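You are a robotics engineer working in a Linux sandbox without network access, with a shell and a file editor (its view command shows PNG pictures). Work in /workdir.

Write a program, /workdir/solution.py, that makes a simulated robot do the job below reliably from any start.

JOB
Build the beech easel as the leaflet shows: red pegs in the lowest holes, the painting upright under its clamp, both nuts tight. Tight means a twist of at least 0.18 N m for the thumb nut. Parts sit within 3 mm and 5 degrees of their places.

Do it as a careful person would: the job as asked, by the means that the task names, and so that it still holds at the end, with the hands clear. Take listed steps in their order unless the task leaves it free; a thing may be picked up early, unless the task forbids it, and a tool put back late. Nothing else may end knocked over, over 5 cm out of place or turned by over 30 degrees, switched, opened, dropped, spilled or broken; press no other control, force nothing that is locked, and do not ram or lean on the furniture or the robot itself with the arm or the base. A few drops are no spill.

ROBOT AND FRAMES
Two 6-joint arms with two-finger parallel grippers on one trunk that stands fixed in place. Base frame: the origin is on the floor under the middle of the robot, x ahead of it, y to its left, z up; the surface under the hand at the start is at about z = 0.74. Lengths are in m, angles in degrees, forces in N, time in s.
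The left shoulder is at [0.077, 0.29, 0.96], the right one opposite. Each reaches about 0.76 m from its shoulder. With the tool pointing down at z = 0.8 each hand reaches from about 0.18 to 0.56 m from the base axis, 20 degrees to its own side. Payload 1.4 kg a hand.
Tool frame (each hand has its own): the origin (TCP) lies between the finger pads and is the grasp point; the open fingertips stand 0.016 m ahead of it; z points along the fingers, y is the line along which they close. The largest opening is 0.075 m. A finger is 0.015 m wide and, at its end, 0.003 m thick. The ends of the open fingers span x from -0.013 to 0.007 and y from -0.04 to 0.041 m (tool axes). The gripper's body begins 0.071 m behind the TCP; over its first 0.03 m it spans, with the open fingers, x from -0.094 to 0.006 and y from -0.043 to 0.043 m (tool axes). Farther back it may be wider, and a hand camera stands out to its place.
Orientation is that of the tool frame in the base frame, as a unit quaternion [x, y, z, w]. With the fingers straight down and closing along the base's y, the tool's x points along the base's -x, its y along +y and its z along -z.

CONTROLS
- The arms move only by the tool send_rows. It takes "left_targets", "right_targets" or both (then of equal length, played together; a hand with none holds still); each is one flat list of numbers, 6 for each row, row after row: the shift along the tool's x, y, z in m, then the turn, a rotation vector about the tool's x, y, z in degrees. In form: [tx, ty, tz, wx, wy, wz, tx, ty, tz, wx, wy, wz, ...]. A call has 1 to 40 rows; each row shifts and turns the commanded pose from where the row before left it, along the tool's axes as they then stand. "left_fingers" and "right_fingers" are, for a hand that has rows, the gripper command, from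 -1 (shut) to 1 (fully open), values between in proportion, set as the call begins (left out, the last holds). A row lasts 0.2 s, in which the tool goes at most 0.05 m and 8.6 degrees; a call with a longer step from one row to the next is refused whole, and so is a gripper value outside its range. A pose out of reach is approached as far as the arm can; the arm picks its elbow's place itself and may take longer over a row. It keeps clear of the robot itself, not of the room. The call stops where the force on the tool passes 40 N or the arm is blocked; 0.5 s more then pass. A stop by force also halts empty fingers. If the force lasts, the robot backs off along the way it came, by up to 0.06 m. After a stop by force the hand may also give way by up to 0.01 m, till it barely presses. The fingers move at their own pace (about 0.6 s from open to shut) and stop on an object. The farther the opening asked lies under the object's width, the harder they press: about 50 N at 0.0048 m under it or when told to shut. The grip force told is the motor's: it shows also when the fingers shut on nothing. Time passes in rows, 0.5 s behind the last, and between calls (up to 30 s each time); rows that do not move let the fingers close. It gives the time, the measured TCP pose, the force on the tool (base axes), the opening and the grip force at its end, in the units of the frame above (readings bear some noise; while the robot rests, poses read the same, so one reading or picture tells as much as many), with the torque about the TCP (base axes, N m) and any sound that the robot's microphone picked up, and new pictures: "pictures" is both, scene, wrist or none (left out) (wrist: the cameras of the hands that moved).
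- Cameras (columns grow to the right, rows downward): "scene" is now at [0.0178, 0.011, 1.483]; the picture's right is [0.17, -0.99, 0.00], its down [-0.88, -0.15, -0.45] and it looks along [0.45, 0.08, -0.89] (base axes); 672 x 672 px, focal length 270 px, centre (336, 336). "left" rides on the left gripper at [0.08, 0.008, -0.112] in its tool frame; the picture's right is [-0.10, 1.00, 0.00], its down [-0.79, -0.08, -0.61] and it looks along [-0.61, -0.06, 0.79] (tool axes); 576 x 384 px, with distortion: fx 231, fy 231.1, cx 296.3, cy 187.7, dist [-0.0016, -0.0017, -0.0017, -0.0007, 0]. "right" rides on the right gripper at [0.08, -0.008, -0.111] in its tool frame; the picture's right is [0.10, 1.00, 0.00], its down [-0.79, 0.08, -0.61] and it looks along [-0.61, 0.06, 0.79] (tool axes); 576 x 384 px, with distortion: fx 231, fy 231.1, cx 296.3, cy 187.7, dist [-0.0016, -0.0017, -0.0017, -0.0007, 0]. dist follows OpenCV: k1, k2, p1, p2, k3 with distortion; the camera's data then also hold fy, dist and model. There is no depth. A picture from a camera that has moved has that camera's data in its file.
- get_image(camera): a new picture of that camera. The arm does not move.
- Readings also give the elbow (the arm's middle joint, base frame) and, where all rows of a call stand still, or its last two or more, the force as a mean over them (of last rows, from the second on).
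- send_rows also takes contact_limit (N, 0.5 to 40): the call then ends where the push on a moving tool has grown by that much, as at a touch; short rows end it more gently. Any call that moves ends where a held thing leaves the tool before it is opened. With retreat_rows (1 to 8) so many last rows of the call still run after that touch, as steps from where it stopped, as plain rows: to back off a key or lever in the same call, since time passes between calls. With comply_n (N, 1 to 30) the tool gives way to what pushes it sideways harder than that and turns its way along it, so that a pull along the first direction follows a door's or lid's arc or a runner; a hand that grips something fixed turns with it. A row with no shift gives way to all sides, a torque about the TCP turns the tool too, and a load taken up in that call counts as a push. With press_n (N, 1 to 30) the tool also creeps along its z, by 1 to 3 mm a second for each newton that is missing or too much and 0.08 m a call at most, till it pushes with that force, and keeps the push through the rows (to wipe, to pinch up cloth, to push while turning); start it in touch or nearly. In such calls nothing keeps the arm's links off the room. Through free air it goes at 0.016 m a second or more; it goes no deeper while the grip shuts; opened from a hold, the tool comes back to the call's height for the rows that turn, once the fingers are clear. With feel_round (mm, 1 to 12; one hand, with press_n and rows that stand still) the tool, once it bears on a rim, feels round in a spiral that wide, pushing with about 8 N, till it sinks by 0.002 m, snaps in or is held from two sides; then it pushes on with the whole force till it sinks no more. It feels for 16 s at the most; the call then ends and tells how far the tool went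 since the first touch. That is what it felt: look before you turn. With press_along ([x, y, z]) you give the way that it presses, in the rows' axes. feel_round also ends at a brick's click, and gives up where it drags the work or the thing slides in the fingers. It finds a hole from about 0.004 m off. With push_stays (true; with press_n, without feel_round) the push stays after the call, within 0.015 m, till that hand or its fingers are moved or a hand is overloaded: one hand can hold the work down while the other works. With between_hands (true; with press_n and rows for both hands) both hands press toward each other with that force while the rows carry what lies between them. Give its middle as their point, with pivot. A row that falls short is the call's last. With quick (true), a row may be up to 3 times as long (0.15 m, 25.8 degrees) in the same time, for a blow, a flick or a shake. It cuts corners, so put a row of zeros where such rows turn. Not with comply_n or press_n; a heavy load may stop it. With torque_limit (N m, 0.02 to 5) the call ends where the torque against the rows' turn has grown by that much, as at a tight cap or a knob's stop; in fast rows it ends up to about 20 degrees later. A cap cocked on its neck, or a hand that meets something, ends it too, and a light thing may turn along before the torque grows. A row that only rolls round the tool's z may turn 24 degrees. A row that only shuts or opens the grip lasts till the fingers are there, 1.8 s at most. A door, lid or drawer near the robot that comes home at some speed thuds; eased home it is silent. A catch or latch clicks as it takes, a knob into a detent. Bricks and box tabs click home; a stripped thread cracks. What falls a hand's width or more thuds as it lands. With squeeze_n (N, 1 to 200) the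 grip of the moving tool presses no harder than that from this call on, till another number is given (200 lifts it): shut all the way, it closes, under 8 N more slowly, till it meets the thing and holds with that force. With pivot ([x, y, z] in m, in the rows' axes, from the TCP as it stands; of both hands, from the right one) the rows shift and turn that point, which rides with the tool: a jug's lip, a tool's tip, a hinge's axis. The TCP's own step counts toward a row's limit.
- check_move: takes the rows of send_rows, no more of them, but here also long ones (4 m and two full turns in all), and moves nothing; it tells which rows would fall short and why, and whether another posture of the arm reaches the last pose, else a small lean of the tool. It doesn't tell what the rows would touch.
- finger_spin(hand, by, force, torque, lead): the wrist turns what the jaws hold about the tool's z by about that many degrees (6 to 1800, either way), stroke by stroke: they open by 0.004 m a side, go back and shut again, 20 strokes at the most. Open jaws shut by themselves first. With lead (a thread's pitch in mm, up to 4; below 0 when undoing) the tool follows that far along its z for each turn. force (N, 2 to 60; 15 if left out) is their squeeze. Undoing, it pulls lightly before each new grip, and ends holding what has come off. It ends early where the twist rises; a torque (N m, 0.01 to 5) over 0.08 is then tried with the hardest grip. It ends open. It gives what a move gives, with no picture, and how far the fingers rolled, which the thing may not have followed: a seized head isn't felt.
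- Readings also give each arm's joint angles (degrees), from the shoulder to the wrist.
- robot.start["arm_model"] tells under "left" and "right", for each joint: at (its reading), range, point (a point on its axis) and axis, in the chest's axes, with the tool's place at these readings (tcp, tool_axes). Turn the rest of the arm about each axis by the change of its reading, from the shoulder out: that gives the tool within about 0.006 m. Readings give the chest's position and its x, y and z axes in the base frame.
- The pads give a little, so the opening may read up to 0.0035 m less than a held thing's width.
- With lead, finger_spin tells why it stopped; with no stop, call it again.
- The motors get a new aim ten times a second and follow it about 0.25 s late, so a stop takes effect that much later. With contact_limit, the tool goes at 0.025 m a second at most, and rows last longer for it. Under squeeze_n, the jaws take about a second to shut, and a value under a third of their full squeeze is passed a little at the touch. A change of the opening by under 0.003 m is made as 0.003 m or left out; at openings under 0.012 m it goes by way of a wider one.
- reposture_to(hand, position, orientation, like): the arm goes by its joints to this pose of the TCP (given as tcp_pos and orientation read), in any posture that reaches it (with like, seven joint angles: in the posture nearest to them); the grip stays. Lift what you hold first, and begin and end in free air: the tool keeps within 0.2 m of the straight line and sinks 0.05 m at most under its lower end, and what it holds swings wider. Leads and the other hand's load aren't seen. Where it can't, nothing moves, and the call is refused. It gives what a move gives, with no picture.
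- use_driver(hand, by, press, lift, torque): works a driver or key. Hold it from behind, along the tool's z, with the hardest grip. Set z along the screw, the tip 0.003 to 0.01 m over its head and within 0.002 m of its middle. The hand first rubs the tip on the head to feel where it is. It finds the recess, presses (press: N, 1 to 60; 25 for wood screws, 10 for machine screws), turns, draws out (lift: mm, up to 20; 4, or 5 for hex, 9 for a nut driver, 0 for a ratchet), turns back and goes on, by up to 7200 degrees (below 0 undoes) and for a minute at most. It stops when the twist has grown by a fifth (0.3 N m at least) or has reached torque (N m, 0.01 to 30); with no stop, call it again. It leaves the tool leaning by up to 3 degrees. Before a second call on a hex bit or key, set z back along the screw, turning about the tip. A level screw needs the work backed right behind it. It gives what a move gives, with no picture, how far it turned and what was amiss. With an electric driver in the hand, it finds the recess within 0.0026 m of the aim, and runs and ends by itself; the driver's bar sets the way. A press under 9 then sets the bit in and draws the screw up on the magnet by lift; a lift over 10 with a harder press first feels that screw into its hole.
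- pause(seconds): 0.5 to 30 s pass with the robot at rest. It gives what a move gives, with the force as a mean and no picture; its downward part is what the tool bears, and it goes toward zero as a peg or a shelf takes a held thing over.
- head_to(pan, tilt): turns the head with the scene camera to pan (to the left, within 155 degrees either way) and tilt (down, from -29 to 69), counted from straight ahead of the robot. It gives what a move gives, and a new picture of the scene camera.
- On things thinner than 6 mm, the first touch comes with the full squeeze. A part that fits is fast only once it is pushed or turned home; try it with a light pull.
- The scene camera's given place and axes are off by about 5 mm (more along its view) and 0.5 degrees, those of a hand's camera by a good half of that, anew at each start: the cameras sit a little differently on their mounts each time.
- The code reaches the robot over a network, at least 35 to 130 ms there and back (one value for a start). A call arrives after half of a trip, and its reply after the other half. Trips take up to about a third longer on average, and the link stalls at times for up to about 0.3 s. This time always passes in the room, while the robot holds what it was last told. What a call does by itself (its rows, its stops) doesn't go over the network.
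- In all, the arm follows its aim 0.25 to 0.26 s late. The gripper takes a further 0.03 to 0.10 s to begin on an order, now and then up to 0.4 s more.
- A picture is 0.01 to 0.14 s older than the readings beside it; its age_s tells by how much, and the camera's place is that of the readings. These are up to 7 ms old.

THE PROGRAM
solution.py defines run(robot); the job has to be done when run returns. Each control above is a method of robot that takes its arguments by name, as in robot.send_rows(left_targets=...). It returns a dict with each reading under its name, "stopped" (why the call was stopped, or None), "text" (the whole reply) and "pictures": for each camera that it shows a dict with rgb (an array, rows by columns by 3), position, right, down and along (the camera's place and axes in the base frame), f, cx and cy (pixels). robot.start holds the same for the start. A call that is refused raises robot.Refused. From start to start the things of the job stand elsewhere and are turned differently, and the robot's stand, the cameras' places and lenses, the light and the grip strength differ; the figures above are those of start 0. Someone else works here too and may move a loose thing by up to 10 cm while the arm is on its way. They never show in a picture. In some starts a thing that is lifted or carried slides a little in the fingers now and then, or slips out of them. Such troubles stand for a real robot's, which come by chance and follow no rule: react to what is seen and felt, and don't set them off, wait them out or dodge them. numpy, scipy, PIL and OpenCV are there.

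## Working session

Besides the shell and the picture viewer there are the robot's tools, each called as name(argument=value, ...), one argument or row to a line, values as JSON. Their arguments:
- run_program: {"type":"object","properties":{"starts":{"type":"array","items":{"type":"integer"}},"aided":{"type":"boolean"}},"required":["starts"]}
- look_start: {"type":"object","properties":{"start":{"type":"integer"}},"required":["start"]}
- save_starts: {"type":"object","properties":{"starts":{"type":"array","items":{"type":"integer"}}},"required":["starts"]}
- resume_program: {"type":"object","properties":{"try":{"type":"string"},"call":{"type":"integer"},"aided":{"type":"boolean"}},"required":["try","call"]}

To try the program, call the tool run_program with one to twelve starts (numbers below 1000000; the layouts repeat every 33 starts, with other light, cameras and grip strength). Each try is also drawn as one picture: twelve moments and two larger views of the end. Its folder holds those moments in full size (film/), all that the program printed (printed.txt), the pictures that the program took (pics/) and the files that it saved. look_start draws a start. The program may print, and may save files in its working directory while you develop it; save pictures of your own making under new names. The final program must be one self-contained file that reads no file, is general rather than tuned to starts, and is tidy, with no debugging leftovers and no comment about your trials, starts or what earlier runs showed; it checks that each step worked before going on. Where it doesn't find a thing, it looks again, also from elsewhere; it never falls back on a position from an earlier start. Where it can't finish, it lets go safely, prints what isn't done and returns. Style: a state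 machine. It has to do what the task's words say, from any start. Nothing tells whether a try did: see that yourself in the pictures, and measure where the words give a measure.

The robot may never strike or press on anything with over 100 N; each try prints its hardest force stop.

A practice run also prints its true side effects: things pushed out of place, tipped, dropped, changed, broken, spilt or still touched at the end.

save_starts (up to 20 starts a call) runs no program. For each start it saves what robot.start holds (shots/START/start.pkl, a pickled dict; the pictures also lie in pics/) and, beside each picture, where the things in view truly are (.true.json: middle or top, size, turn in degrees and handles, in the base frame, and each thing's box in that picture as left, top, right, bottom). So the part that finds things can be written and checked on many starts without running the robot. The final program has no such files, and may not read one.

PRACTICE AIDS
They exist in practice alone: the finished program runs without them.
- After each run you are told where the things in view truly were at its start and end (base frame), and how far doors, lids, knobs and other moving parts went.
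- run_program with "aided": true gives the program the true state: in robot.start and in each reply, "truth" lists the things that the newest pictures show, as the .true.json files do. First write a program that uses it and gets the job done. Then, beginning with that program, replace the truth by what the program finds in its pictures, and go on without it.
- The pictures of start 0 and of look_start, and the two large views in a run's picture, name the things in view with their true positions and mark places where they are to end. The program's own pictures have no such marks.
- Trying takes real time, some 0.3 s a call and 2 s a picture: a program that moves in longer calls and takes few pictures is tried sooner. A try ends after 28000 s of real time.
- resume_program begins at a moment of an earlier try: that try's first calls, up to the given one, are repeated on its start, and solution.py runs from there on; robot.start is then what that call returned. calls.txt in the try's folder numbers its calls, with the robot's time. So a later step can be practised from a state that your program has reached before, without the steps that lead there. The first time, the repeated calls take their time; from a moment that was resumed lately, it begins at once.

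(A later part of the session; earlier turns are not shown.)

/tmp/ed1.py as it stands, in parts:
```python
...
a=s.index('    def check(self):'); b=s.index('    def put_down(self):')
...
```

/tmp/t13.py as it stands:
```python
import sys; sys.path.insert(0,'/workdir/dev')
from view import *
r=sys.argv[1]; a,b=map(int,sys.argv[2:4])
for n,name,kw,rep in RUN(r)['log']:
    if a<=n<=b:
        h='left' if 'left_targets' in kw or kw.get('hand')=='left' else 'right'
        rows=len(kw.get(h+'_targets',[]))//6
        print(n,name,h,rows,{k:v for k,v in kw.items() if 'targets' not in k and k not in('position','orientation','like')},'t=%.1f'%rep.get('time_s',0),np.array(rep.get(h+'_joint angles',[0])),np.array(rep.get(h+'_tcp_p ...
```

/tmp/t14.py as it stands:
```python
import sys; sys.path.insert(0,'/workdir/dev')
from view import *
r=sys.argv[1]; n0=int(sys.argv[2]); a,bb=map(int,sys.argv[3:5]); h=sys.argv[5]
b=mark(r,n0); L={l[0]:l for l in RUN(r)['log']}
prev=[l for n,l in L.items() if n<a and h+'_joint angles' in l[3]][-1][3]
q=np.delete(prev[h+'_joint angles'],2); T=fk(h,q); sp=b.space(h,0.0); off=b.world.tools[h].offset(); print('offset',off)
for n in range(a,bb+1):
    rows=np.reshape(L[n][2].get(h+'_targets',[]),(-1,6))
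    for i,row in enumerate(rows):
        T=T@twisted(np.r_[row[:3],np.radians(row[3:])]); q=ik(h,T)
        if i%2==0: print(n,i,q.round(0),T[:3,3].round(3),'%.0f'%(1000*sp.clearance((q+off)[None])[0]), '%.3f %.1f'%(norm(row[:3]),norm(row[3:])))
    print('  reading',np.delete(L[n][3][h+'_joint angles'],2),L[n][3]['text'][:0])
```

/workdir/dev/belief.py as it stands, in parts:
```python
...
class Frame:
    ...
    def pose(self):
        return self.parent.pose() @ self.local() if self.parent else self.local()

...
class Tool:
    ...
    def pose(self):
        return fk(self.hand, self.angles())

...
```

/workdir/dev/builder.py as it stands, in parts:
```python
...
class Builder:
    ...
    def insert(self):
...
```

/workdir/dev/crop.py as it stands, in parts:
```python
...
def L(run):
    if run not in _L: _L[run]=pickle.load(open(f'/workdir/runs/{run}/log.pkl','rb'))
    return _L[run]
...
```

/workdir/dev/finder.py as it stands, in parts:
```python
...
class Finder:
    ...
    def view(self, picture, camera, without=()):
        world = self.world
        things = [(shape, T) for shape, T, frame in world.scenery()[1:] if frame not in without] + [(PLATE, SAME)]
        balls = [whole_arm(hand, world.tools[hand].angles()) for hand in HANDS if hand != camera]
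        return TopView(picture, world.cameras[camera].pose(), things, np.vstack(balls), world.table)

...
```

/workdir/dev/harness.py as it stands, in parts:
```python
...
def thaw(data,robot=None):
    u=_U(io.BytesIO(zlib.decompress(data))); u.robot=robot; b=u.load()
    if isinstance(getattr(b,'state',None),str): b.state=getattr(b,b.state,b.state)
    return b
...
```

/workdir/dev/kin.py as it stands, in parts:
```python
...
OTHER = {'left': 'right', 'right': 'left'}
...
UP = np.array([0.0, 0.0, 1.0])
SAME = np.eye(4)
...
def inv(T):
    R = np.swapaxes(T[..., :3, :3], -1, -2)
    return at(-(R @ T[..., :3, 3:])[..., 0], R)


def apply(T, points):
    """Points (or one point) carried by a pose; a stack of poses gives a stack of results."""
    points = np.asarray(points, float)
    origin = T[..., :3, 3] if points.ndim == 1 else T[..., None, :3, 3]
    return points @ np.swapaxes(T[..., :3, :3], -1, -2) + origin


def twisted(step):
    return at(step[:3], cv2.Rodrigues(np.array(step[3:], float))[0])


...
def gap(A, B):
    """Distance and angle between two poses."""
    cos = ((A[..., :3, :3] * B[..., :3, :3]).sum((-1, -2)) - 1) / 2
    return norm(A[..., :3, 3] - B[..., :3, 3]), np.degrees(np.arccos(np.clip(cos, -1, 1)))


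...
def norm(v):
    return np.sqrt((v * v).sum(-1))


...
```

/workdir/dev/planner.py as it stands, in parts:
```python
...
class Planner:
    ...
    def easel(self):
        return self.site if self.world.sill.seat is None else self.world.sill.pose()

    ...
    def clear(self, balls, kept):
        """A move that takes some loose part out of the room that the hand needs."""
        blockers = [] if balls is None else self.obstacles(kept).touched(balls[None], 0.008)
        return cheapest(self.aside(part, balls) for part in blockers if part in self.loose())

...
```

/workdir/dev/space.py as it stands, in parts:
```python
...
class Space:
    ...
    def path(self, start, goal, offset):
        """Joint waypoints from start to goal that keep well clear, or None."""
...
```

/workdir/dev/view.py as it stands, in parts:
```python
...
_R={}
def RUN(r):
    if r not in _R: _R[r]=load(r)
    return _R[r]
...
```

```bash
cd /workdir/dev; python3 /tmp/t13.py 048_start33 1114 1117 | cut -c1-230; cat > /tmp/t16.py <<'EOF'
import sys; sys.path.insert(0,'/workdir/dev')
from view import *
import view
for s in sys.argv[1:]:
    r='048_start'+s; R=RUN(r); L={l[0]:l for l in R['log']}; M=list(R['marks'])
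    for k,k2 in zip(M,M[1:]):
        if k[1]=='brace' and k2[0]>k[0]:
            n=k2[0]; a,b=L[n-1],L[n]; B=thaw(R['marks'][k2]); h=OTHER[B.move.hand]
            rows=np.reshape(b[2][h+'_targets'],(-1,6)); T=SAME
            for row in rows[:-1]: T=T@twisted(np.r_[row[:3],np.radians(row[3:])])
            qa,qb=[np.delete(x[3][h+'_joint angles'],2) for x in (a,b)]
            tip=apply(inv(B.planner.easel())@B.world.tools[h].pose(),0.016*UP)*1000
            print(s,n,len(rows),'cmd %.1f mm %.1f deg'%(norm(T[:3,3])*1000,gap(SAME,T)[1]),'moved',(np.subtract(b[3][h+'_tcp_pos'],a[3][h+'_tcp_pos'])*1000).round(0),'q',qb.round(0),'F',b[3][h+'_wrist_force'],'tip',tip.round(0),'z',B.world.tools[h].pose()[:3,2].round(1),'STOP' if b[3]['stopped'] else '')
    view._R.clear()
EOF
python3 /tmp/t16.py 33 38 50 51 53 54 56
```

```text
1114 send_rows left 7 {'pictures': 'wrist'} t=2789.1 [39.7 61.6  0.  66.4  6.3 57.8  7. ] [ 0.465 -0.157  0.803] [ 0.3 -0.1  0.2] None
1115 send_rows left 8 {'pictures': 'wrist'} t=2793.1 [39.6 66.7  0.  59.3  7.3 57.8  5.4] [ 0.479 -0.167  0.791] [ 0.8 -0.6 -0.4] None
1116 send_rows left 7 {'pictures': 'none'} t=2798.2 [39.4 68.2  0.  58.7  6.2 57.4  5.5] [ 0.482 -0.167  0.782] [ 2.2 -0.9  0. ] None
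1117 send_rows left 8 {'pictures': 'none'} t=2800.9 [39.4 69.1  0.  59.5  1.2 57.4  5.5] [ 0.488 -0.172  0.779] [-0.4  0.3  1.4] stopped in row 8 (left hand): the arm was blocked (hand on something outside); the commanded pose is 
33 683 6 cmd 120.4 mm 15.8 deg moved [-1.  1. -5.] q [34. 68. 74.  0. 44. 81.] F [-1.1, 2.2, 11.8] tip [-29.  -2.  29.] z [-0.  -0.8 -0.6] 
33 882 6 cmd 118.6 mm 15.1 deg moved [ 0.  1. -5.] q [35. 68. 62. 13. 44. 20.] F [0.2, 1.8, 11.6] tip [-24.   4.  28.] z [-0.  -0.8 -0.6] 
33 1117 8 cmd 141.2 mm 18.0 deg moved [ 6. -5. -4.] q [39. 69. 60.  1. 57.  6.] F [-0.4, 0.3, 1.4] tip [-14.   1.  34.] z [ 0.2 -0.8 -0.5] STOP
33 1135 7 cmd 142.8 mm 18.2 deg moved [ 5. -4. -2.] q [ 41.  64.  76. -14.  74.  50.] F [0.0, -0.4, 2.3] tip [-18.   7.  32.] z [ 0.4 -0.7 -0.5] STOP
33 1153 7 cmd 136.1 mm 17.1 deg moved [ 3. -2. -2.] q [36. 71. 67. -6. 55. 93.] F [-0.5, 0.1, 1.5] tip [-23.  -0.  33.] z [ 0.2 -0.8 -0.5] STOP
38 968 7 cmd 119.0 mm 15.6 deg moved [-1.  0. -6.] q [35. 64. 81. -9. 49. 88.] F [-2.3, 3.0, 12.4] tip [-28.  -0.  28.] z [ 0.  -0.8 -0.6] 
38 1213 7 cmd 123.1 mm 16.2 deg moved [-0. -0. -7.] q [ 38.  56.  90. -21.  64.  46.] F [-3.0, 2.5, 11.9] tip [-20.   7.  28.] z [ 0.3 -0.8 -0.6] 
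50 1160 6 cmd 120.5 mm 15.3 deg moved [-1.  0. -5.] q [38. 67. 65.  7. 50. 23.] F [-3.0, 4.1, 13.1] tip [-23.   2.  28.] z [ 0.  -0.8 -0.6] 
50 1191 7 cmd 145.0 mm 17.9 deg moved [ 1. -1. -6.] q [ 40.  69.  71. -13.  69.  73.] F [-4.1, 3.5, 11.0] tip [32.  3. 27.] z [ 0.3 -0.8 -0.5] 
51 975 7 cmd 135.1 mm 16.9 deg moved [-1. -1. -7.] q [ 35.  64.  74. -13.  64.  44.] F [-3.4, 2.8, 11.7] tip [35.  7. 27.] z [ 0.4 -0.7 -0.6] 
51 1005 8 cmd 110.9 mm 14.4 deg moved [-1.  0. -6.] q [30. 64. 76. -3. 44. 52.] F [1.2, 0.7, 12.4] tip [-26.   3.  25.] z [ 0.1 -0.8 -0.6] 
51 1276 7 cmd 135.0 mm 17.1 deg moved [-2. -1. -7.] q [ 34.  64.  80. -19.  64.  73.] F [-3.2, 4.3, 12.4] tip [29.  4. 24.] z [ 0.4 -0.7 -0.6] 
51 1307 8 cmd 120.0 mm 16.1 deg moved [ 4. -2. -5.] q [ 35.  53.  93. -22.  62.  12.] F [-1.7, 0.9, 11.2] tip [-16.   5.  30.] z [ 0.3 -0.8 -0.5] 
53 1088 7 cmd 130.2 mm 17.3 deg moved [ 1. -1. -6.] q [ 42.  58.  88. -20.  74.  48.] F [-2.7, 3.3, 11.2] tip [-21.   3.  28.] z [ 0.4 -0.7 -0.6] 
54 842 7 cmd 112.2 mm 14.9 deg moved [-1.  1. -5.] q [34. 68. 72.  3. 44. 80.] F [-4.5, 3.4, 12.4] tip [-27.  -3.  29.] z [-0.  -0.8 -0.6] 
54 1074 8 cmd 129.9 mm 17.7 deg moved [ 2. -0. -5.] q [ 42.  55.  96. -26.  79.  54.] F [-2.2, 3.5, 10.6] tip [-20.   7.  29.] z [ 0.5 -0.7 -0.5] 
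56 962 7 cmd 116.6 mm 15.6 deg moved [-1.  1. -5.] q [36. 65. 79. -6. 47. 82.] F [-1.8, 3.3, 12.6] tip [-31.  -5.  28.] z [-0.  -0.8 -0.6] 
56 994 8 cmd 139.0 mm 17.6 deg moved [ 4. -4. -6.] q [ 43.  64.  72. -12.  70.  16.] F [-2.4, 1.6, 9.9] tip [39. -1. 29.] z [ 0.3 -0.8 -0.5] 
56 1235 8 cmd 115.0 mm 15.3 deg moved [-1.  1. -6.] q [34. 66. 76. -2. 45. 79.] F [-1.0, 2.8, 12.4] tip [-30.  -5.  28.] z [-0.  -0.8 -0.6] 
56 1266 7 cmd 135.9 mm 17.1 deg moved [ 1. -3. -6.] q [ 38.  65.  72. -12.  67.  44.] F [0.0, 0.6, 11.3] tip [37. -1. 27.] z [ 0.3 -0.8 -0.5] 
```

```bash
cd /workdir; awk '/^#8[3-9][0-9] /{f=1} /^#9[3-9][0-9] /{exit} f' runs/048_start48/out.txt | cut -c1-150 | grep -v "turn #\|regrip\|screw" | tail -n 75
```

```text
   poke #852 tip [  0.9 -14.    0.8] out 8.4  F [-0.  1. -1.]
  look#854 peg:0.22 err [0.7 1.4 0.1] sill [-8.  1.  1.]
   poke #854 tip [-1.  -3.2  2. ] out 0.0  F [ 1. -2. -1.]
  look#856 peg:0.34 err [-0.3 -1.9  1. ] sill [-8.  1.  1.]
#856 2249s choose 
#856 2249s tend peg right seat 1
  look#858 peg:0.31 err [-0.6 -2.   1.1] sill [-8.  1.  1.]
#859 2256s brace peg right seat 1
  eye2#862  err [-0.6 -2.   1. ] sill [-7.  0.  1.]
  eye2#863 ledg:0.21 err [-0.6 -1.9  0.9] sill [-7.  0.  1.]
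#865 2279s poke peg right seat 1
  look#866 peg:0.34 err [-0.5 -0.7  1. ] sill [-7.  1.  1.]
   poke #869 tip [ 0.3 -8.8 -0.2] out 2.9 BRACED F [ 1. -0.  1.]
  look#871 peg:0.27 err [-0.3  0.8 -0. ] sill [-8.  1.  1.]
   poke #871 tip [-4.4  1.1  6.1] out 0.0 BRACED F [ 1. -6.  0.]
  look#873 peg:0.33 err [-0.8 -1.6 -0. ] sill [-8.  1.  1.]
#875 2304s choose 
#877 2315s approach nut right seat 1
  look#878 nut:0.78 err [94.6 41.9 -0.2] sill [-22.  24.   1.]
  look#879 nut:0.76 err [94.9 41.9 -0.2] sill [-22.  24.   1.]
#879 2324s take nut right seat 1
  settle 2.9 0.6 [-0.4  0.2 -0.3 -0.   0.2  0. ]
  look#883 nut:0.65 err [96.  41.5 -0.5] sill [-22.  24.   1.]
#883 2331s offer nut right seat 1
  look#884 upri:0.06 upri:0.09 clam:0.03 head:0.03 nut:0.58 nut:0.00 err [32.1 -4.1 -3.4] sill [-22.  23.   1.]
#884 2337s look_on nut right seat 1
  eye2#886 dipp:0.00 upri:0.39 upri:0.20 ledg:0.21 pain:0.39 clam:0.38 head:0.18 err [31.7 -4.  -4.1] sill [-23.  24.   1.]
#886 2349s align nut right seat 1
  look#888 upri:0.07 upri:0.00 ledg:0.06 pain:0.14 clam:0.03 head:0.00 nut:0.50 nut:0.00 err [34.  -6.2 -4. ] sill [-23.  24.   1.]
  eye2#889 dipp:0.16 err [37.5 -5.2  0.4] sill [-24.  24.   1.]
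#889 2356s insert nut right seat 1
   #891 r0 0 0 12.2 / 0 0 0  at -0.4 0.2 10.5 / -0.3 1.5 -0.1  F 1 1 1
  look#892 upri:0.01 upri:0.00 ledg:0.09 pain:0.21 clam:0.06 head:0.03 nut:0.48 nut:0.00 err [37.2 -5.7  0.3] sill [-24.  24.   1.]
  eye2#893 dipp:0.15 nut:0.48 err [36.3 -5.4 -1.8] sill [-24.  24.   1.]
   #895 r0 0 0 12.2 / 0 0 0  at -0.1 -0.2 10.7 / -0.5 1 1.6  F 0 -0 -0
   #896 r0 0 0 4 / 0 0 0  at -0.2 -0 7.7 / -0.7 1.3 1.6  F -2 -2 -2
  look#897 upri:0.03 upri:0.31 ledg:0.14 pain:0.12 clam:0.06 head:0.11 nut:0.52 nut:0.07 err [24.8 -4.  -3.4] sill [-24.  24.   1.]
  eye2#898 nut:0.44 err [25.6 -6.1 -1.2] sill [-25.  25.   1.]
   #898 r0 SEEN h=9.1  at -10.8 -0.5 9.1 / 0.2 2.6 1.7  F -2 -3 -1
#898 2374s withdraw nut right seat 1
#899 2381s offer nut right seat 1
#899 2381s align nut right seat 1
  look#901 upri:0.01 upri:0.06 ledg:0.15 pain:0.10 clam:0.04 head:0.08 nut:0.53 nut:0.04 err [25.9 -4.5 -1.2] sill [-25.  25.   1.]
  eye2#902  err [26.4 -4.5 -0.9] sill [-25.  25.   1.]
#902 2384s insert nut right seat 1
   #906 r1 0 0 12.2 / 0 0 0  at 0.1 0 14.1 / 0.5 0.3 2.1  F 0 1 -0
  look#907 upri:0.06 upri:0.18 ledg:0.21 clam:0.20 head:0.07 nut:0.29 err [20.4 -2.9 -1. ] sill [-25.  25.   1.]
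  eye2#908 nut:0.16 err [20.3  2.1 -4.1] sill [-25.  25.   1.]
   #911 r1 0 0 12.2 / 0 0 0  at 0.2 0.2 10.7 / -1.1 -1.1 0.8  F -0 0 0
   #912 r1 0 0 4 / 0 0 0  at 0.6 0.1 3.4 / -1.8 -0.4 0.8  F 2 1 1
  look#913 pain:0.34 nut:0.58 err [ 1.4  0.3 -8.1] sill [-20.  23.   1.]
  eye2#914 nut:0.15 err [-0.7 -3.7 -4. ] sill [-18.  23.   1.]
   #914 r1 SEEN h=4.3  at -22.7 -5.5 4.3 / 4 -2.9 -12.2  F 0 1 1
#914 2406s withdraw nut right seat 1
#915 2412s offer nut right seat 1
#915 2412s look_on nut right seat 1
  eye2#916 upri:0.01 upri:0.02 ledg:0.01 pain:0.10 clam:0.01 head:0.14 nut:0.13 nut:0.16 err [-0.5 -3.4 -6.2] sill [-18.  23.   1.]
#916 2417s align nut right seat 1
  look#918 nut:0.60 err [ 1.  0. -8.] sill [ 0. 31.  1.]
  eye2#919 upri:0.02 upri:0.00 ledg:0.00 pain:0.02 clam:0.14 head:0.03 nut:0.01 nut:0.07 err [ 1.  0. -8.] sill [ 0. 31.  1.]
#919 2425s insert nut right seat 1
Trouble: the right arm cannot reach there.
#919 2425s recover nut right seat 1
#922 2442s put_down nut right seat 1
Trouble: the right arm cannot reach there.
#922 2442s recover nut right seat 1
#923 2443s put_down nut right seat 1
#923 2443s lay nut right seat None
  look#924 nut:0.68 err [51.1 11.2 -9.3] sill [ 0. 31.  1.]
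#925 2452s release nut right seat None
  look#928 nut:0.78 err [54.   9.3 -0.2] sill [ 0. 32.  1.]
#928 2456s choose 
#928 2456s approach nut right seat 1
  look#929 nut:0.82 err [53.6  9.4 -0.2] sill [ 1. 32.  1.]
  look#930 nut:0.74 err [53.6  9.4 -0.2] sill [ 1. 32.  1.]
```

```bash
cd /workdir/dev; python3 /tmp/t13.py 048_start48 862 878 | cut -c1-200; python3 /tmp/t14.py 048_start48 875 876 877 left | head -24
```

```text
862 send_rows left 6 {'pictures': 'wrist'} t=2267.9 [38.6 61.4  0.  74.7 -6.9 65.1 73.5] [ 0.475 -0.17   0.81 ] [-0.6 -0.2  0.7] None
863 send_rows left 7 {'pictures': 'wrist'} t=2272.2 [38.6 64.7  0.  73.  -9.3 65.1 73.7] [ 0.478 -0.173  0.794] [-0.9 -0.3 -0.4] None
864 send_rows left 7 {'pictures': 'none'} t=2276.5 [ 38.7  66.3   0.   72.5 -10.6  65.1  73.7] [ 0.479 -0.174  0.784] [ 2.2 -1.5 -0.9] None
865 send_rows left 8 {'pictures': 'none'} t=2278.7 [ 38.8  67.3   0.   73.2 -13.8  65.3  73.5] [ 0.48  -0.175  0.778] [-1.3  1.8 10.5] None
866 send_rows right 6 {'pictures': 'wrist'} t=2280.6 [-20.4  45.8   0.  128.2 -34.8  28.4  37.1] [ 0.446 -0.274  0.786] [ 0.  -0.7  0.2] None
867 send_rows right 6 {'pictures': 'none'} t=2284.3 [-19.4  45.8   0.  128.2 -37.6  29.   39.2] [ 0.452 -0.269  0.789] [ 0.6 -1.2 -0.1] None
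868 send_rows right 7 {'pictures': 'none'} t=2286.3 [-19.4  45.8   0.  128.2 -36.4  28.9  38.8] [ 0.45  -0.269  0.787] [ 0.5 -0.2 -0.5] None
869 send_rows right 5 {'pictures': 'none'} t=2287.9 [-19.4  45.8   0.  128.2 -36.   28.9  37.9] [ 0.449 -0.269  0.786] [ 0.5 -0.5  0.6] None
870 send_rows right 9 {'pictures': 'none'} t=2290.3 [-18.5  46.6   0.  127.9 -37.4  29.5  40.1] [ 0.452 -0.264  0.784] [-0.8 -1.9  0. ] None
871 send_rows right 7 {'pictures': 'wrist'} t=2292.3 [-17.4  45.8   0.  127.9 -37.9  28.3  41. ] [ 0.453 -0.255  0.793] [-2.9 -4.9  0.3] None
872 send_rows right 3 {'pictures': 'none'} t=2296.0 [-17.7  45.8   0.  127.8 -37.8  28.3  40.9] [ 0.453 -0.257  0.793] [-1.1 -2.4 -0.3] None
873 send_rows right 10 {'pictures': 'wrist'} t=2298.6 [-21.5  45.5   0.  127.2 -29.7  26.6  33. ] [ 0.44  -0.279  0.786] [ 0.3 -0.2  0.3] None
874 send_rows left 3 {'pictures': 'none'} t=2302.2 [ 38.7  67.1   0.   73.  -14.2  65.   73.8] [ 0.481 -0.177  0.782] [-0.4  2.2  2.1] None
875 send_rows left 7 {'pictures': 'none'} t=2304.2 [ 38.7  62.6   0.   74.  -10.7  64.9  73.8] [ 0.481 -0.177  0.814] [-0.1  0.3 -0.8] None
876 send_rows left 40 {'pictures': 'none'} t=2313.0 [-68.8   5.1   0.   94.1  80.   88.2   3. ] [0.159 0.534 1.003] [2.  3.  1.5] None
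877 send_rows left 6 {'pictures': 'none'} t=2314.8 [-70.4   4.1   0.   94.6  81.4  88.5   1.9] [0.148 0.53  1.005] [-0.3  0.4 -0.5] None
878 send_rows right 28 {'pictures': 'wrist', 'right_fingers': 0.4933333333333334} t=2321.5 [-31.4  51.5   0.   62.4  44.1  91.4  -7.3] [ 0.503 -0.581  0.842] [-0.5  0.4 -0.8] None
offset [ 0.745 -1.053  1.855 -0.68   1.071 -1.939]
876 0 [38. 60. 75. -9. 66. 73.] [ 0.49  -0.165  0.825] 25 0.018 2.1
876 2 [36. 60. 75. -8. 66. 72.] [ 0.498 -0.154  0.826] 32 0.008 0.7
876 4 [35. 59. 76. -6. 67. 71.] [ 0.51  -0.138  0.828] 39 0.011 1.0
876 6 [32. 57. 76. -4. 67. 69.] [ 0.526 -0.114  0.832] 50 0.016 1.4
876 8 [29. 55. 77. -1. 68. 67.] [ 0.546 -0.08   0.837] 50 0.022 1.9
876 10 [24. 53. 78.  3. 69. 64.] [ 0.568 -0.032  0.843] 50 0.028 2.5
876 12 [18. 50. 79.  7. 70. 60.] [0.588 0.03  0.851] 50 0.034 3.0
876 14 [11. 46. 80. 13. 72. 55.] [0.6   0.105 0.861] 50 0.040 3.4
876 16 [ 3. 42. 81. 20. 74. 50.] [0.599 0.189 0.873] 50 0.044 3.7
876 18 [-5. 38. 83. 27. 76. 44.] [0.581 0.277 0.887] 50 0.046 3.8
876 20 [-14.  33.  85.  35.  78.  38.] [0.545 0.359 0.901] 50 0.046 3.8
876 22 [-23.  28.  86.  42.  80.  32.] [0.493 0.43  0.917] 50 0.044 3.6
876 24 [-32.  23.  88.  50.  82.  27.] [0.432 0.484 0.933] 50 0.040 3.3
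876 26 [-40.  19.  90.  57.  84.  21.] [0.369 0.519 0.948] 50 0.036 2.9
876 28 [-48.  15.  91.  63.  85.  16.] [0.31  0.538 0.963] 50 0.031 2.5
876 30 [-54.  12.  92.  68.  87.  12.] [0.259 0.545 0.975] 50 0.025 2.1
876 32 [-59.   9.  93.  73.  88.   9.] [0.219 0.544 0.985] 50 0.019 1.6
876 34 [-63.   7.  94.  76.  89.   6.] [0.189 0.54  0.993] 50 0.015 1.2
876 36 [-66.   5.  95.  79.  89.   4.] [0.168 0.535 0.999] 50 0.010 0.9
876 38 [-69.   4.  95.  80.  90.   3.] [0.153 0.53  1.003] 50 0.007 0.6
  reading [-68.8   5.1  94.1  80.   88.2   3. ] 
877 0 [-70.   3.  95.  81.  90.   2.] [0.144 0.527 1.006] 50 0.005 0.4
877 2 [-71.   3.  96.  82.  90.   1.] [0.137 0.524 1.008] 50 0.004 0.3
```

```bash
cd /workdir/dev; sed -i 's/sp=b.space(h,0.0)/sp=b.space(h,float(sys.argv[6]) if len(sys.argv)>6 else 0.0)/' /tmp/t14.py; python3 /tmp/t14.py 048_start48 877 878 878 right 0.056 | head -9;  python3 /tmp/t14.py 048_start48 877 878 878 right 0.001 | head -9; cat world.py | sed -n 1,155p
```

```text
offset [-1.528  0.007  0.311  1.856 -2.364  4.427]
878 0 [-21.  45. 125. -28.  29.  32.] [ 0.45  -0.284  0.784] -9 0.012 2.4
878 2 [-21.  45. 123. -25.  31.  30.] [ 0.46  -0.291  0.783] -6 0.006 1.2
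878 4 [-20.  43. 114. -16.  38.  25.] [ 0.505 -0.314  0.798] 25 0.029 5.7
878 6 [-20.  43. 105.  -7.  46.  19.] [ 0.539 -0.34   0.808] 36 0.016 3.4
878 8 [-20.  43. 103.  -5.  47.  18.] [ 0.545 -0.347  0.811] 39 0.004 1.0
878 10 [-20.  43.  97.   2.  53.  14.] [ 0.563 -0.367  0.821] 49 0.019 4.2
878 12 [-21.  47.  85.  14.  63.   7.] [ 0.576 -0.415  0.814] 44 0.028 6.5
878 14 [-21.  47.  75.  24.  71.   1.] [ 0.585 -0.449  0.841] 50 0.017 4.2
offset [-1.528  0.007  0.311  1.856 -2.364  4.427]
878 0 [-21.  45. 125. -28.  29.  32.] [ 0.45  -0.284  0.784] 13 0.012 2.4
878 2 [-21.  45. 123. -25.  31.  30.] [ 0.46  -0.291  0.783] 11 0.006 1.2
878 4 [-20.  43. 114. -16.  38.  25.] [ 0.505 -0.314  0.798] 31 0.029 5.7
878 6 [-20.  43. 105.  -7.  46.  19.] [ 0.539 -0.34   0.808] 50 0.016 3.4
878 8 [-20.  43. 103.  -5.  47.  18.] [ 0.545 -0.347  0.811] 50 0.004 1.0
878 10 [-20.  43.  97.   2.  53.  14.] [ 0.563 -0.367  0.821] 50 0.019 4.2
878 12 [-21.  47.  85.  14.  63.   7.] [ 0.576 -0.415  0.814] 50 0.028 6.5
878 14 [-21.  47.  75.  24.  71.   1.] [ 0.585 -0.449  0.841] 50 0.017 4.2

# ---------------------------------------------------------------- the world as believed

CELL = 0.0025
MAP = np.stack(np.broadcast_arrays(np.arange(0.1, 1.0, CELL)[:, None], np.arange(-0.8, 0.8, CELL), TABLE_Z), -1)


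def read_pose(reply, hand):
    return at(reply[hand + '_tcp_pos'], Rotation.from_quat(reply[hand + '_orientation']).as_matrix())


def read_angles(reply, hand):
    """The six joint readings, with their rounding evened out by the read pose."""
    q = np.array(reply[hand + '_joint angles'])[[0, 1, 3, 4, 5, 6]]
    T, J = fk(hand, q), joint_twists(hand, q)
    J = np.vstack([T[:3, :3].T @ (J[:3] + np.cross(J[3:].T, T[:3, 3]).T), T[:3, :3].T @ J[3:]])
    weight = np.repeat([3.5, 0.9], 3)
    wanted = np.r_[twist(T, read_pose(reply, hand)) * weight, np.zeros(6)]
    return q + np.degrees(np.linalg.lstsq(np.vstack([J * weight[:, None], np.eye(6)]), wanted, rcond=None)[0])


class Part(Frame):
    """One part: loose on the table, in a hand or built in, once it has been found.

    It is `upset` if it may have tumbled, `shy` if only a hand's camera made it out, `sure` once its fit has been checked.
    """

    def __init__(self, belief, kind):
        super().__init__(belief)
        self.kind, self.seat, self.moves = kind, None, 0
        self.found = self.upset = self.shy = self.sure = False

    def lay(self, T, doubt):
        self.found, self.seat, self.sure = True, None, False
        self.fix(None, T, doubt, apply(T, self.kind.shape.middle))

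    def middle(self):
        return apply(self.pose(), self.kind.shape.middle)

    def play(self):
        """How far the part may be shifted unnoticed: in the fingers, on the table or in its seat."""
        if isinstance(self.parent, Tool):
            return spread((3, self.kind.give, 3), (self.kind.give, 5, self.kind.give))
        if self.parent:
            return 1.5 * self.kind.play if self.sure else spread(1.5, 2)
        return on_table(5, 0 if self.kind.round else 3)

    def loose(self):
        return self.found and self.seat is None and self.parent is None

    def overturned(self):
        return (self.kind.spins[:, :3, :3] @ upward_axis(self.pose()) @ upward_axis(self.kind.rest)).max() < 0.9

    def lose(self):
        """Notes that the part has got away, and may have tumbled."""
        self.lay(self.pose(), on_table(20, 20))
        self.found, self.upset = False, True


class World:
    def __init__(self, start):
        self.belief = Belief()
        self.tools = {hand: Tool(self.belief, hand, read_angles(start, hand)) for hand in HANDS}
        self.opening = {hand: start[hand + '_opening'] for hand in HANDS}
        self.cameras = {'scene': Frame(self.belief)}
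        for hand in HANDS:
            mount = inv(read_pose(start, hand)) @ Picture(start['pictures'][hand]).read_pose
            self.cameras[hand] = Frame(self.belief).fix(self.tools[hand], mount, spread(2.2, 0.3))
        self.parts = [Part(self.belief, kind) for kind in KINDS.values() for _ in kind.seats]
        self.sill = self.parts[0]
        self.furniture, self.support = Obstacles(), {}
        self.table = np.minimum(0.15 - np.abs(MAP[..., 0] - 0.48), 0.45 - np.abs(MAP[..., 1]))

    def table_room(self, points):
        """How far points lie within the edges of the table's free top."""
        cells = np.clip(np.rint((points - MAP[0, 0])[..., :2] / CELL), 0, np.subtract(self.table.shape, 1)).astype(int)
        return self.table[cells[..., 0], cells[..., 1]]

    def read(self, reply):
        for hand in HANDS:
            self.tools[hand].moved(read_angles(reply, hand))
            self.opening[hand] = reply[hand + '_opening']

    def aim_head(self, picture):
        self.cameras['scene'].fix(None, picture.read_pose, spread(5, 0.5))

    def jolt(self, drift):
        """Notes that the easel has been dragged by about so much, and that its joints may have given."""
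        drift = drift * [1, 1, 0]
        self.sill.nominal, self.sill.pivot = at(drift) @ self.sill.nominal, self.sill.pivot + drift
        self.sill.stir(on_table(2, 1.2))
        for part in self.parts[1:]:
            if part.seat is not None:
                self.belief.fade(part.slots, 0.7, 0.7 * part.kind.play)

    def swivel(self, point, degrees):
        """Notes that the easel may have turned by about so much round an upright axis through a point."""
        turn = np.zeros(len(self.belief.mean))
        turn[self.sill.slots] = np.r_[np.cross(UP, self.sill.pose()[:3, 3] - point), UP] * math.radians(degrees)
        self.belief.covariance = self.belief.covariance + np.outer(turn, turn)
        self.jolt(np.zeros(3))

    def free(self, part):
        """Whether a part lies by itself, so that someone may have moved it."""
        return part.loose() or part is self.sill and part.parent is None and all(p.seat is None for p in self.parts[1:])

    def held(self, hand):
        return next((part for part in self.parts if part.found and part.parent is self.tools[hand]), None)

    def scenery(self):
        things = [(TABLE, shift(z=TABLE_Z), None)]
        things += [(part.kind.shape, part.pose(), part) for part in self.parts if part.found]
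        for hand, tool in self.tools.items():
            T, pad = tool.pose(), shift(y=self.opening[hand] / 2)
            things += [(FINGER, T @ pad, tool), (FINGER, T @ MIRROR @ pad, tool), (PALM, T, None)]
        return things

    def fit(self, picture, camera, chosen, loosened=()):
        """Fits the chosen frames, allowing that some (frame, times its play) have been shifted."""
        covariance = self.belief.covariance
        for frame, scale in loosened:
            frame.stir(scale * frame.play())
        fit = Fit(picture, self.cameras[camera], self.scenery, chosen)
        self.belief.covariance = covariance
        return fit

    def look(self, picture, camera):
        """Learns from a picture; gives, for each part in view, the share of its edges that were found."""
        chosen = [part for part in self.parts if part.found]
        fit, loosened = self.fit(picture, camera, chosen), []
        if camera in HANDS and fit.total() < 0.65 * sum(fit.seen.values()):
            other = self.fit(picture, camera, chosen, [(self.tools[camera], 1)])
            if other.total() > 1.2 * fit.total() + 3:
                fit, loosened = other, [(self.tools[camera], 1)]
        eye = self.cameras[camera].pose()[:3, 3]
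        edge_on = [part for part in chosen if part.kind.name == 'painting' and part.parent and abs(apply(inv(part.pose()), eye)[1]) < 0.03]
        for part, scale in itertools.product([part for part in chosen if part not in edge_on], (1, 3.5)):
            watched = scale == 1 and (part.parent and part.seat is None or part is self.sill)
            if fit.seen[part] > 8 and fit.support[part] < (0.93 if watched else 0.5 if scale == 1 or not (part.loose() or part.sure) else 0):
                other = self.fit(picture, camera, chosen, loosened + [(part, scale)])
                gain = other.total() - fit.total() - 0.5 * max(other.surprise() - fit.surprise(), 0)
                if gain > 2 + 0.04 * scale * fit.seen[part] and other.support[part] > 0.4:
                    fit, loosened = other, loosened + [(part, scale)]
        support = {part: fit.support[part] for part in chosen if fit.seen[part] > 8}
        shown = self.held(OTHER[camera]) if camera in HANDS else None
        share = fit.support[shown] if fit.seen.get(shown, 0) > 3 else 1
        if min(support.values(), default=1) < 0.25:
            fit = self.fit(picture, camera, [part for part in chosen if support.get(part, 1) >= 0.25], loosened)
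        fit.accept()
        if share < 0.35:
            fit = self.fit(picture, camera, [shown], [(shown, 1)])
            if fit.support[shown] > share + 0.22:
                fit.accept()
        self.support = support
        return support
```

```bash
cd /workdir/dev; python3 t_hist.py pain,clam 048_start56 048_start38 048_start50 048_start33 048_start51 048_start53 048_start54 | awk '{k=$0; sub(/^[0-9]+ /,"",k); if(k!=p)print; p=k}' | cut -c1-100; awk '/^#7[01][0-9] /{f=1} /^#73[0-9] /{exit} f' ../runs/048_start56/out.txt | cut -c1-150 | tail -n 22
```

```text
== 048_start56
site [ 0.453 -0.172] -40.00000000000002
657 pain0:-2,1,-1 t2
710 clam0:-1,-1,1 t3 pain0:-0,-1,-3 t3
721 clam0:-1,1,-0 t3 pain0:-1,3,-1
781 clam0:1,-0,-0 t3 pain0:-0,2,-1
790 clam0:-1,0,-0 t3 pain0:-0,2,-1
945 clam0:0,1,-0 pain0:-1,1,-1
953 clam0:0,-1,-1 pain0:6,1,-2
973 clam0:-0,0,-0 pain0:7,1,-1
985 clam0:-1,-0,-0 pain0:6,2,-1
1002 clam0:-1,-1,-0 pain0:6,1,-1
1211 clam0:-0,0,-1 pain0:7,1,-2
1226 clam0:-0,1,-0 pain0:7,2,-1
1257 clam0:-1,-0,-0 pain0:7,1,-1
1274 clam0:-0,0,-0 pain0:6,2,-1
== 048_start38
site [ 0.453 -0.172] -40.00000000000002
652 pain0:-2,-0,-1 t2
693 clam0:-2,-1,-0 t3 pain0:-3,-1,-1 t2
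705 clam0:-1,-0,-0 t3 pain0:-2,2,-1
742 clam0:-1,-0,-0 t3 pain0:-2,1,-1
754 clam0:-2,-0,-0 t3 pain0:-2,2,-1
764 clam0:-0,0,-0 t3 pain0:-1,2,-1
939 clam0:-0,-1,-0 t2 pain0:-2,-0,-1
950 clam0:-0,0,-0 pain0:-2,1,-1
959 clam0:1,-0,-0 t3 pain0:-1,1,-1
979 clam0:0,1,-0 t3 pain0:-1,1,-1
1183 clam0:0,0,-0 pain0:-0,-0,-1
1195 clam0:-1,0,-0 pain0:-2,1,-1
1204 clam0:-0,2,-0 pain0:-1,1,-1
1222 clam0:-0,1,-0 pain0:-2,1,-1
1247 clam0:-0,0,-0 pain0:-2,2,-1
== 048_start50
site [ 0.453 -0.172] -40.00000000000002
665 pain0:-1,-2,-1 t3
702 clam0:-0,-0,1 t4 pain0:-1,-2,-3 t2
713 clam0:-1,1,-0 t3 pain0:-1,-0,-1
766 clam0:0,1,-0 t3 pain0:-0,-0,-1
775 clam0:-1,0,-0 t3 pain0:-1,-1,-1
935 clam0:1,-1,-0 t2 pain0:-0,-2,-1
948 clam0:1,-0,-0 t3 pain0:-1,-1,-1
958 clam0:-1,1,-0 t3 pain0:-2,-1,-1
1138 clam0:0,1,-0 pain0:-1,-1,-1
1151 clam0:-1,1,-0 pain0:-2,0,-1
1182 clam0:-1,1,-0 pain0:-1,-0,-1
1200 clam0:-1,1,-0 pain0:-2,-0,-1
1227 clam0:-1,1,-0 t2 pain0:-2,-0,-1
== 048_start33
site [ 0.453 -0.172] -40.00000000000002
557 pain0:-1,1,-1
596 clam0:-0,-0,-0 t2 pain0:-0,0,-1
608 clam0:-1,1,-0 t3 pain0:-1,3,-1
674 clam0:2,1,-0 t3 pain0:1,2,-1
691 clam0:-0,-0,-0 pain0:0,1,-1
702 clam0:-0,0,-0 pain0:0,2,-1
860 clam0:-1,-1,-0 pain0:-0,1,-1
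873 clam0:0,0,-0 t3 pain0:1,1,-1
892 clam0:1,0,-0 t3 pain0:2,1,-1
903 clam0:0,0,-0 t3 pain0:1,1,-1
1100 clam0:-0,-0,-0 t3 pain0:1,-1,-1 t2
1108 clam0:-0,-6,-0 pain0:1,-5,-2 t4
1173 clam0:0,0,-0 t3 pain0:1,-1,-1 t2
== 048_start51
site [ 0.453 -0.172] -40.00000000000002
669 pain0:-2,-0,-1 t2
708 clam0:-1,-1,-0 t3 pain0:-0,-0,-1 t2
719 clam0:-0,1,-0 t3 pain0:-0,2,-1
761 clam0:-1,-1,-0 t3 pain0:-1,1,-1
771 clam0:0,-1,-0 t2 pain0:-0,1,-1
954 clam0:0,-0,-0 t3 pain0:-0,-1,-1
966 clam0:-1,1,-0 t3 pain0:-1,0,-1
983 clam0:-0,1,-0 t3 pain0:-1,0,-1
996 clam0:-0,0,-0 t3 pain0:-1,-0,-1
1014 clam0:1,-1,-0 t2 pain0:-0,-1,-1
1254 clam0:-0,-0,-1 t2 pain0:-0,0,-2
1267 clam0:1,1,-1 t3 pain0:0,0,-1
1284 clam0:-1,0,-0 t3 pain0:-2,1,-1
1298 clam0:0,1,-0 t3 pain0:-1,1,-1
1316 clam0:0,0,-0 t3 pain0:-0,-0,-1
1340 clam0:1,-1,-0 t3 pain0:0,-1,-1
== 048_start53
site [ 0.453 -0.172] -40.00000000000002
555 pain0:-1,-0,-1 t2
594 clam0:-1,-1,1 t3 pain0:-1,-2,-3 t3
606 clam0:-1,-1,-0 t3 pain0:-1,1,-1
656 clam0:0,1,-0 t3 pain0:-0,2,-1
666 clam0:0,1,-0 t3 pain0:0,3,-1
822 clam0:-0,-1,-0 pain0:0,1,-1
835 clam0:2,-0,-0 t3 pain0:1,1,-1
845 clam0:0,1,-0 t3 pain0:-0,2,-1
1067 clam0:1,-0,-0 t2 pain0:-0,1,-1
1079 clam0:0,-0,-0 t2 pain0:-0,1,-1
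1096 clam0:-0,1,-0 pain0:-1,1,-1
1110 clam0:-1,1,-0 t2 pain0:-1,2,-1
1133 clam0:-1,-0,-0 t2 pain0:-1,1,-1
== 048_start54
site [ 0.453 -0.172] -40.00000000000002
538 pain0:-2,-1,-1 t3
586 clam0:-1,-1,1 t3 pain0:-1,-2,-3 t3
597 clam0:-1,0,-0 pain0:-1,2,-1
634 clam0:-1,0,-0 t3 pain0:-2,1,-1
646 clam0:-1,1,-0 t3 pain0:-2,2,-1
656 clam0:0,0,-0 t3 pain0:-0,1,-1
809 clam0:-1,-1,-0 pain0:-1,-1,-1
821 clam0:-1,1,-0 pain0:-1,1,-1
833 clam0:0,0,-0 t2 pain0:0,-0,-1
850 clam0:0,-0,-0 t2 pain0:-0,0,-1
865 clam0:1,-1,-0 t2 pain0:0,-0,-1
1043 clam0:1,0,-0 pain0:1,1,-1
1054 clam0:0,1,-0 pain0:-1,-0,-1
1065 clam0:1,0,-0 pain0:-1,0,-1
1084 clam0:-0,0,-0 pain0:-0,1,-1
1111 clam0:-1,0,-0 pain0:-1,1,-1
   #706 r0 SEEN h=0.7  at -0.9 -0.7 0.7 / -0.6 -0 -0.2  F -0 0 0
#706 1750s release clamp right seat 0
  look#709 upri:0.39 clam:0.87 err [ 0.6 -1.1 -0.1] sill [-9. -7.  0.]
#709 1756s check clamp right seat 0
  eye2#710 clam:0.70 err [ 0.6 -1.  -0.2] sill [-8. -7.  0.]
#710 1756s choose 
#710 1756s tend clamp right seat 0
  look#714 pain:0.35 err [-0.6  0.4  2.7] sill [-8. -6.  0.]
#715 1780s poke painting right seat 0
  look#716 pain:0.43 err [-1.6  0.6  2.7] sill [-8. -6.  1.]
   poke #717 tip [ 1.8 -6.6  0.4] out 1.0  F [1. 0. 1.]
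  look#719 pain:0.35 err [-0.6 -1.  -0.2] sill [-7. -5.  1.]
   poke #719 tip [1.1 0.4 1.6] out 0.0  F [ 0. -1.  0.]
  look#721 pain:0.43 err [-1.7 -0.   0.8] sill [-8. -5.  1.]
#721 1795s choose 
#722 1804s approach head rail left seat None
  look#723 head:0.98 err [-3.   1.4 -0.8] sill [-8. -5.  1.]
  look#724 head:0.98 err [-3.   1.4 -0.8] sill [-8. -5.  1.]
#724 1811s take head rail left seat None
  settle 3.0 2.4 2.3 2.1 2.1 [ 1.  -0.1  1.8  0.1  0.2  0. ]
  #731 stopped in row 5 (left hand): the held thing left the tool; the commanded pose is now the measured one
Trouble: the left arm stopped: stopped in row 5 (left hand): the held thing left the tool; the commanded pose is now the measured one.
```

```bash
cd /workdir/dev; ls; wc -l head.py kin.py shapes.py parts.py eye.py belief.py space.py world.py finder.py grasps.py routes.py planner.py arms.py builder.py
```

```text
arms.py
bak044
bak046
bak048
belief.py
builder.py
c4.py
crop.py
dbg.py
dims.json
e1.py
e10.py
e11.py
e12.py
e2.py
e3.py
e4.py
e5.py
e6.py
e7.py
e8.py
e9.py
ed.py
eye.py
fake.py
finder.py
grasps.py
harness.py
head.py
kin.py
lay.py
lib.py
mk.py
old
parts.py
planner.py
q.py
replay.py
routes.py
shapes.py
show.sh
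sm.py
space.py
st.py
t_col.py
t_cup.py
t_find.py
t_fit.py
t_fit2.py
t_hist.py
t_k.py
t_lag.py
t_lag2.py
t_lag3.py
t_lag4.py
t_peg.py
t_plan.py
t_site.py
t_tip.py
t_transit.py
t_x.py
tables.pkl
v.py
view.py
world.py
    18 head.py
   155 kin.py
   139 shapes.py
   166 parts.py
   150 eye.py
   193 belief.py
   191 space.py
   155 world.py
   306 finder.py
   146 grasps.py
   121 routes.py
   533 planner.py
   188 arms.py
   728 builder.py
  3189 total
```

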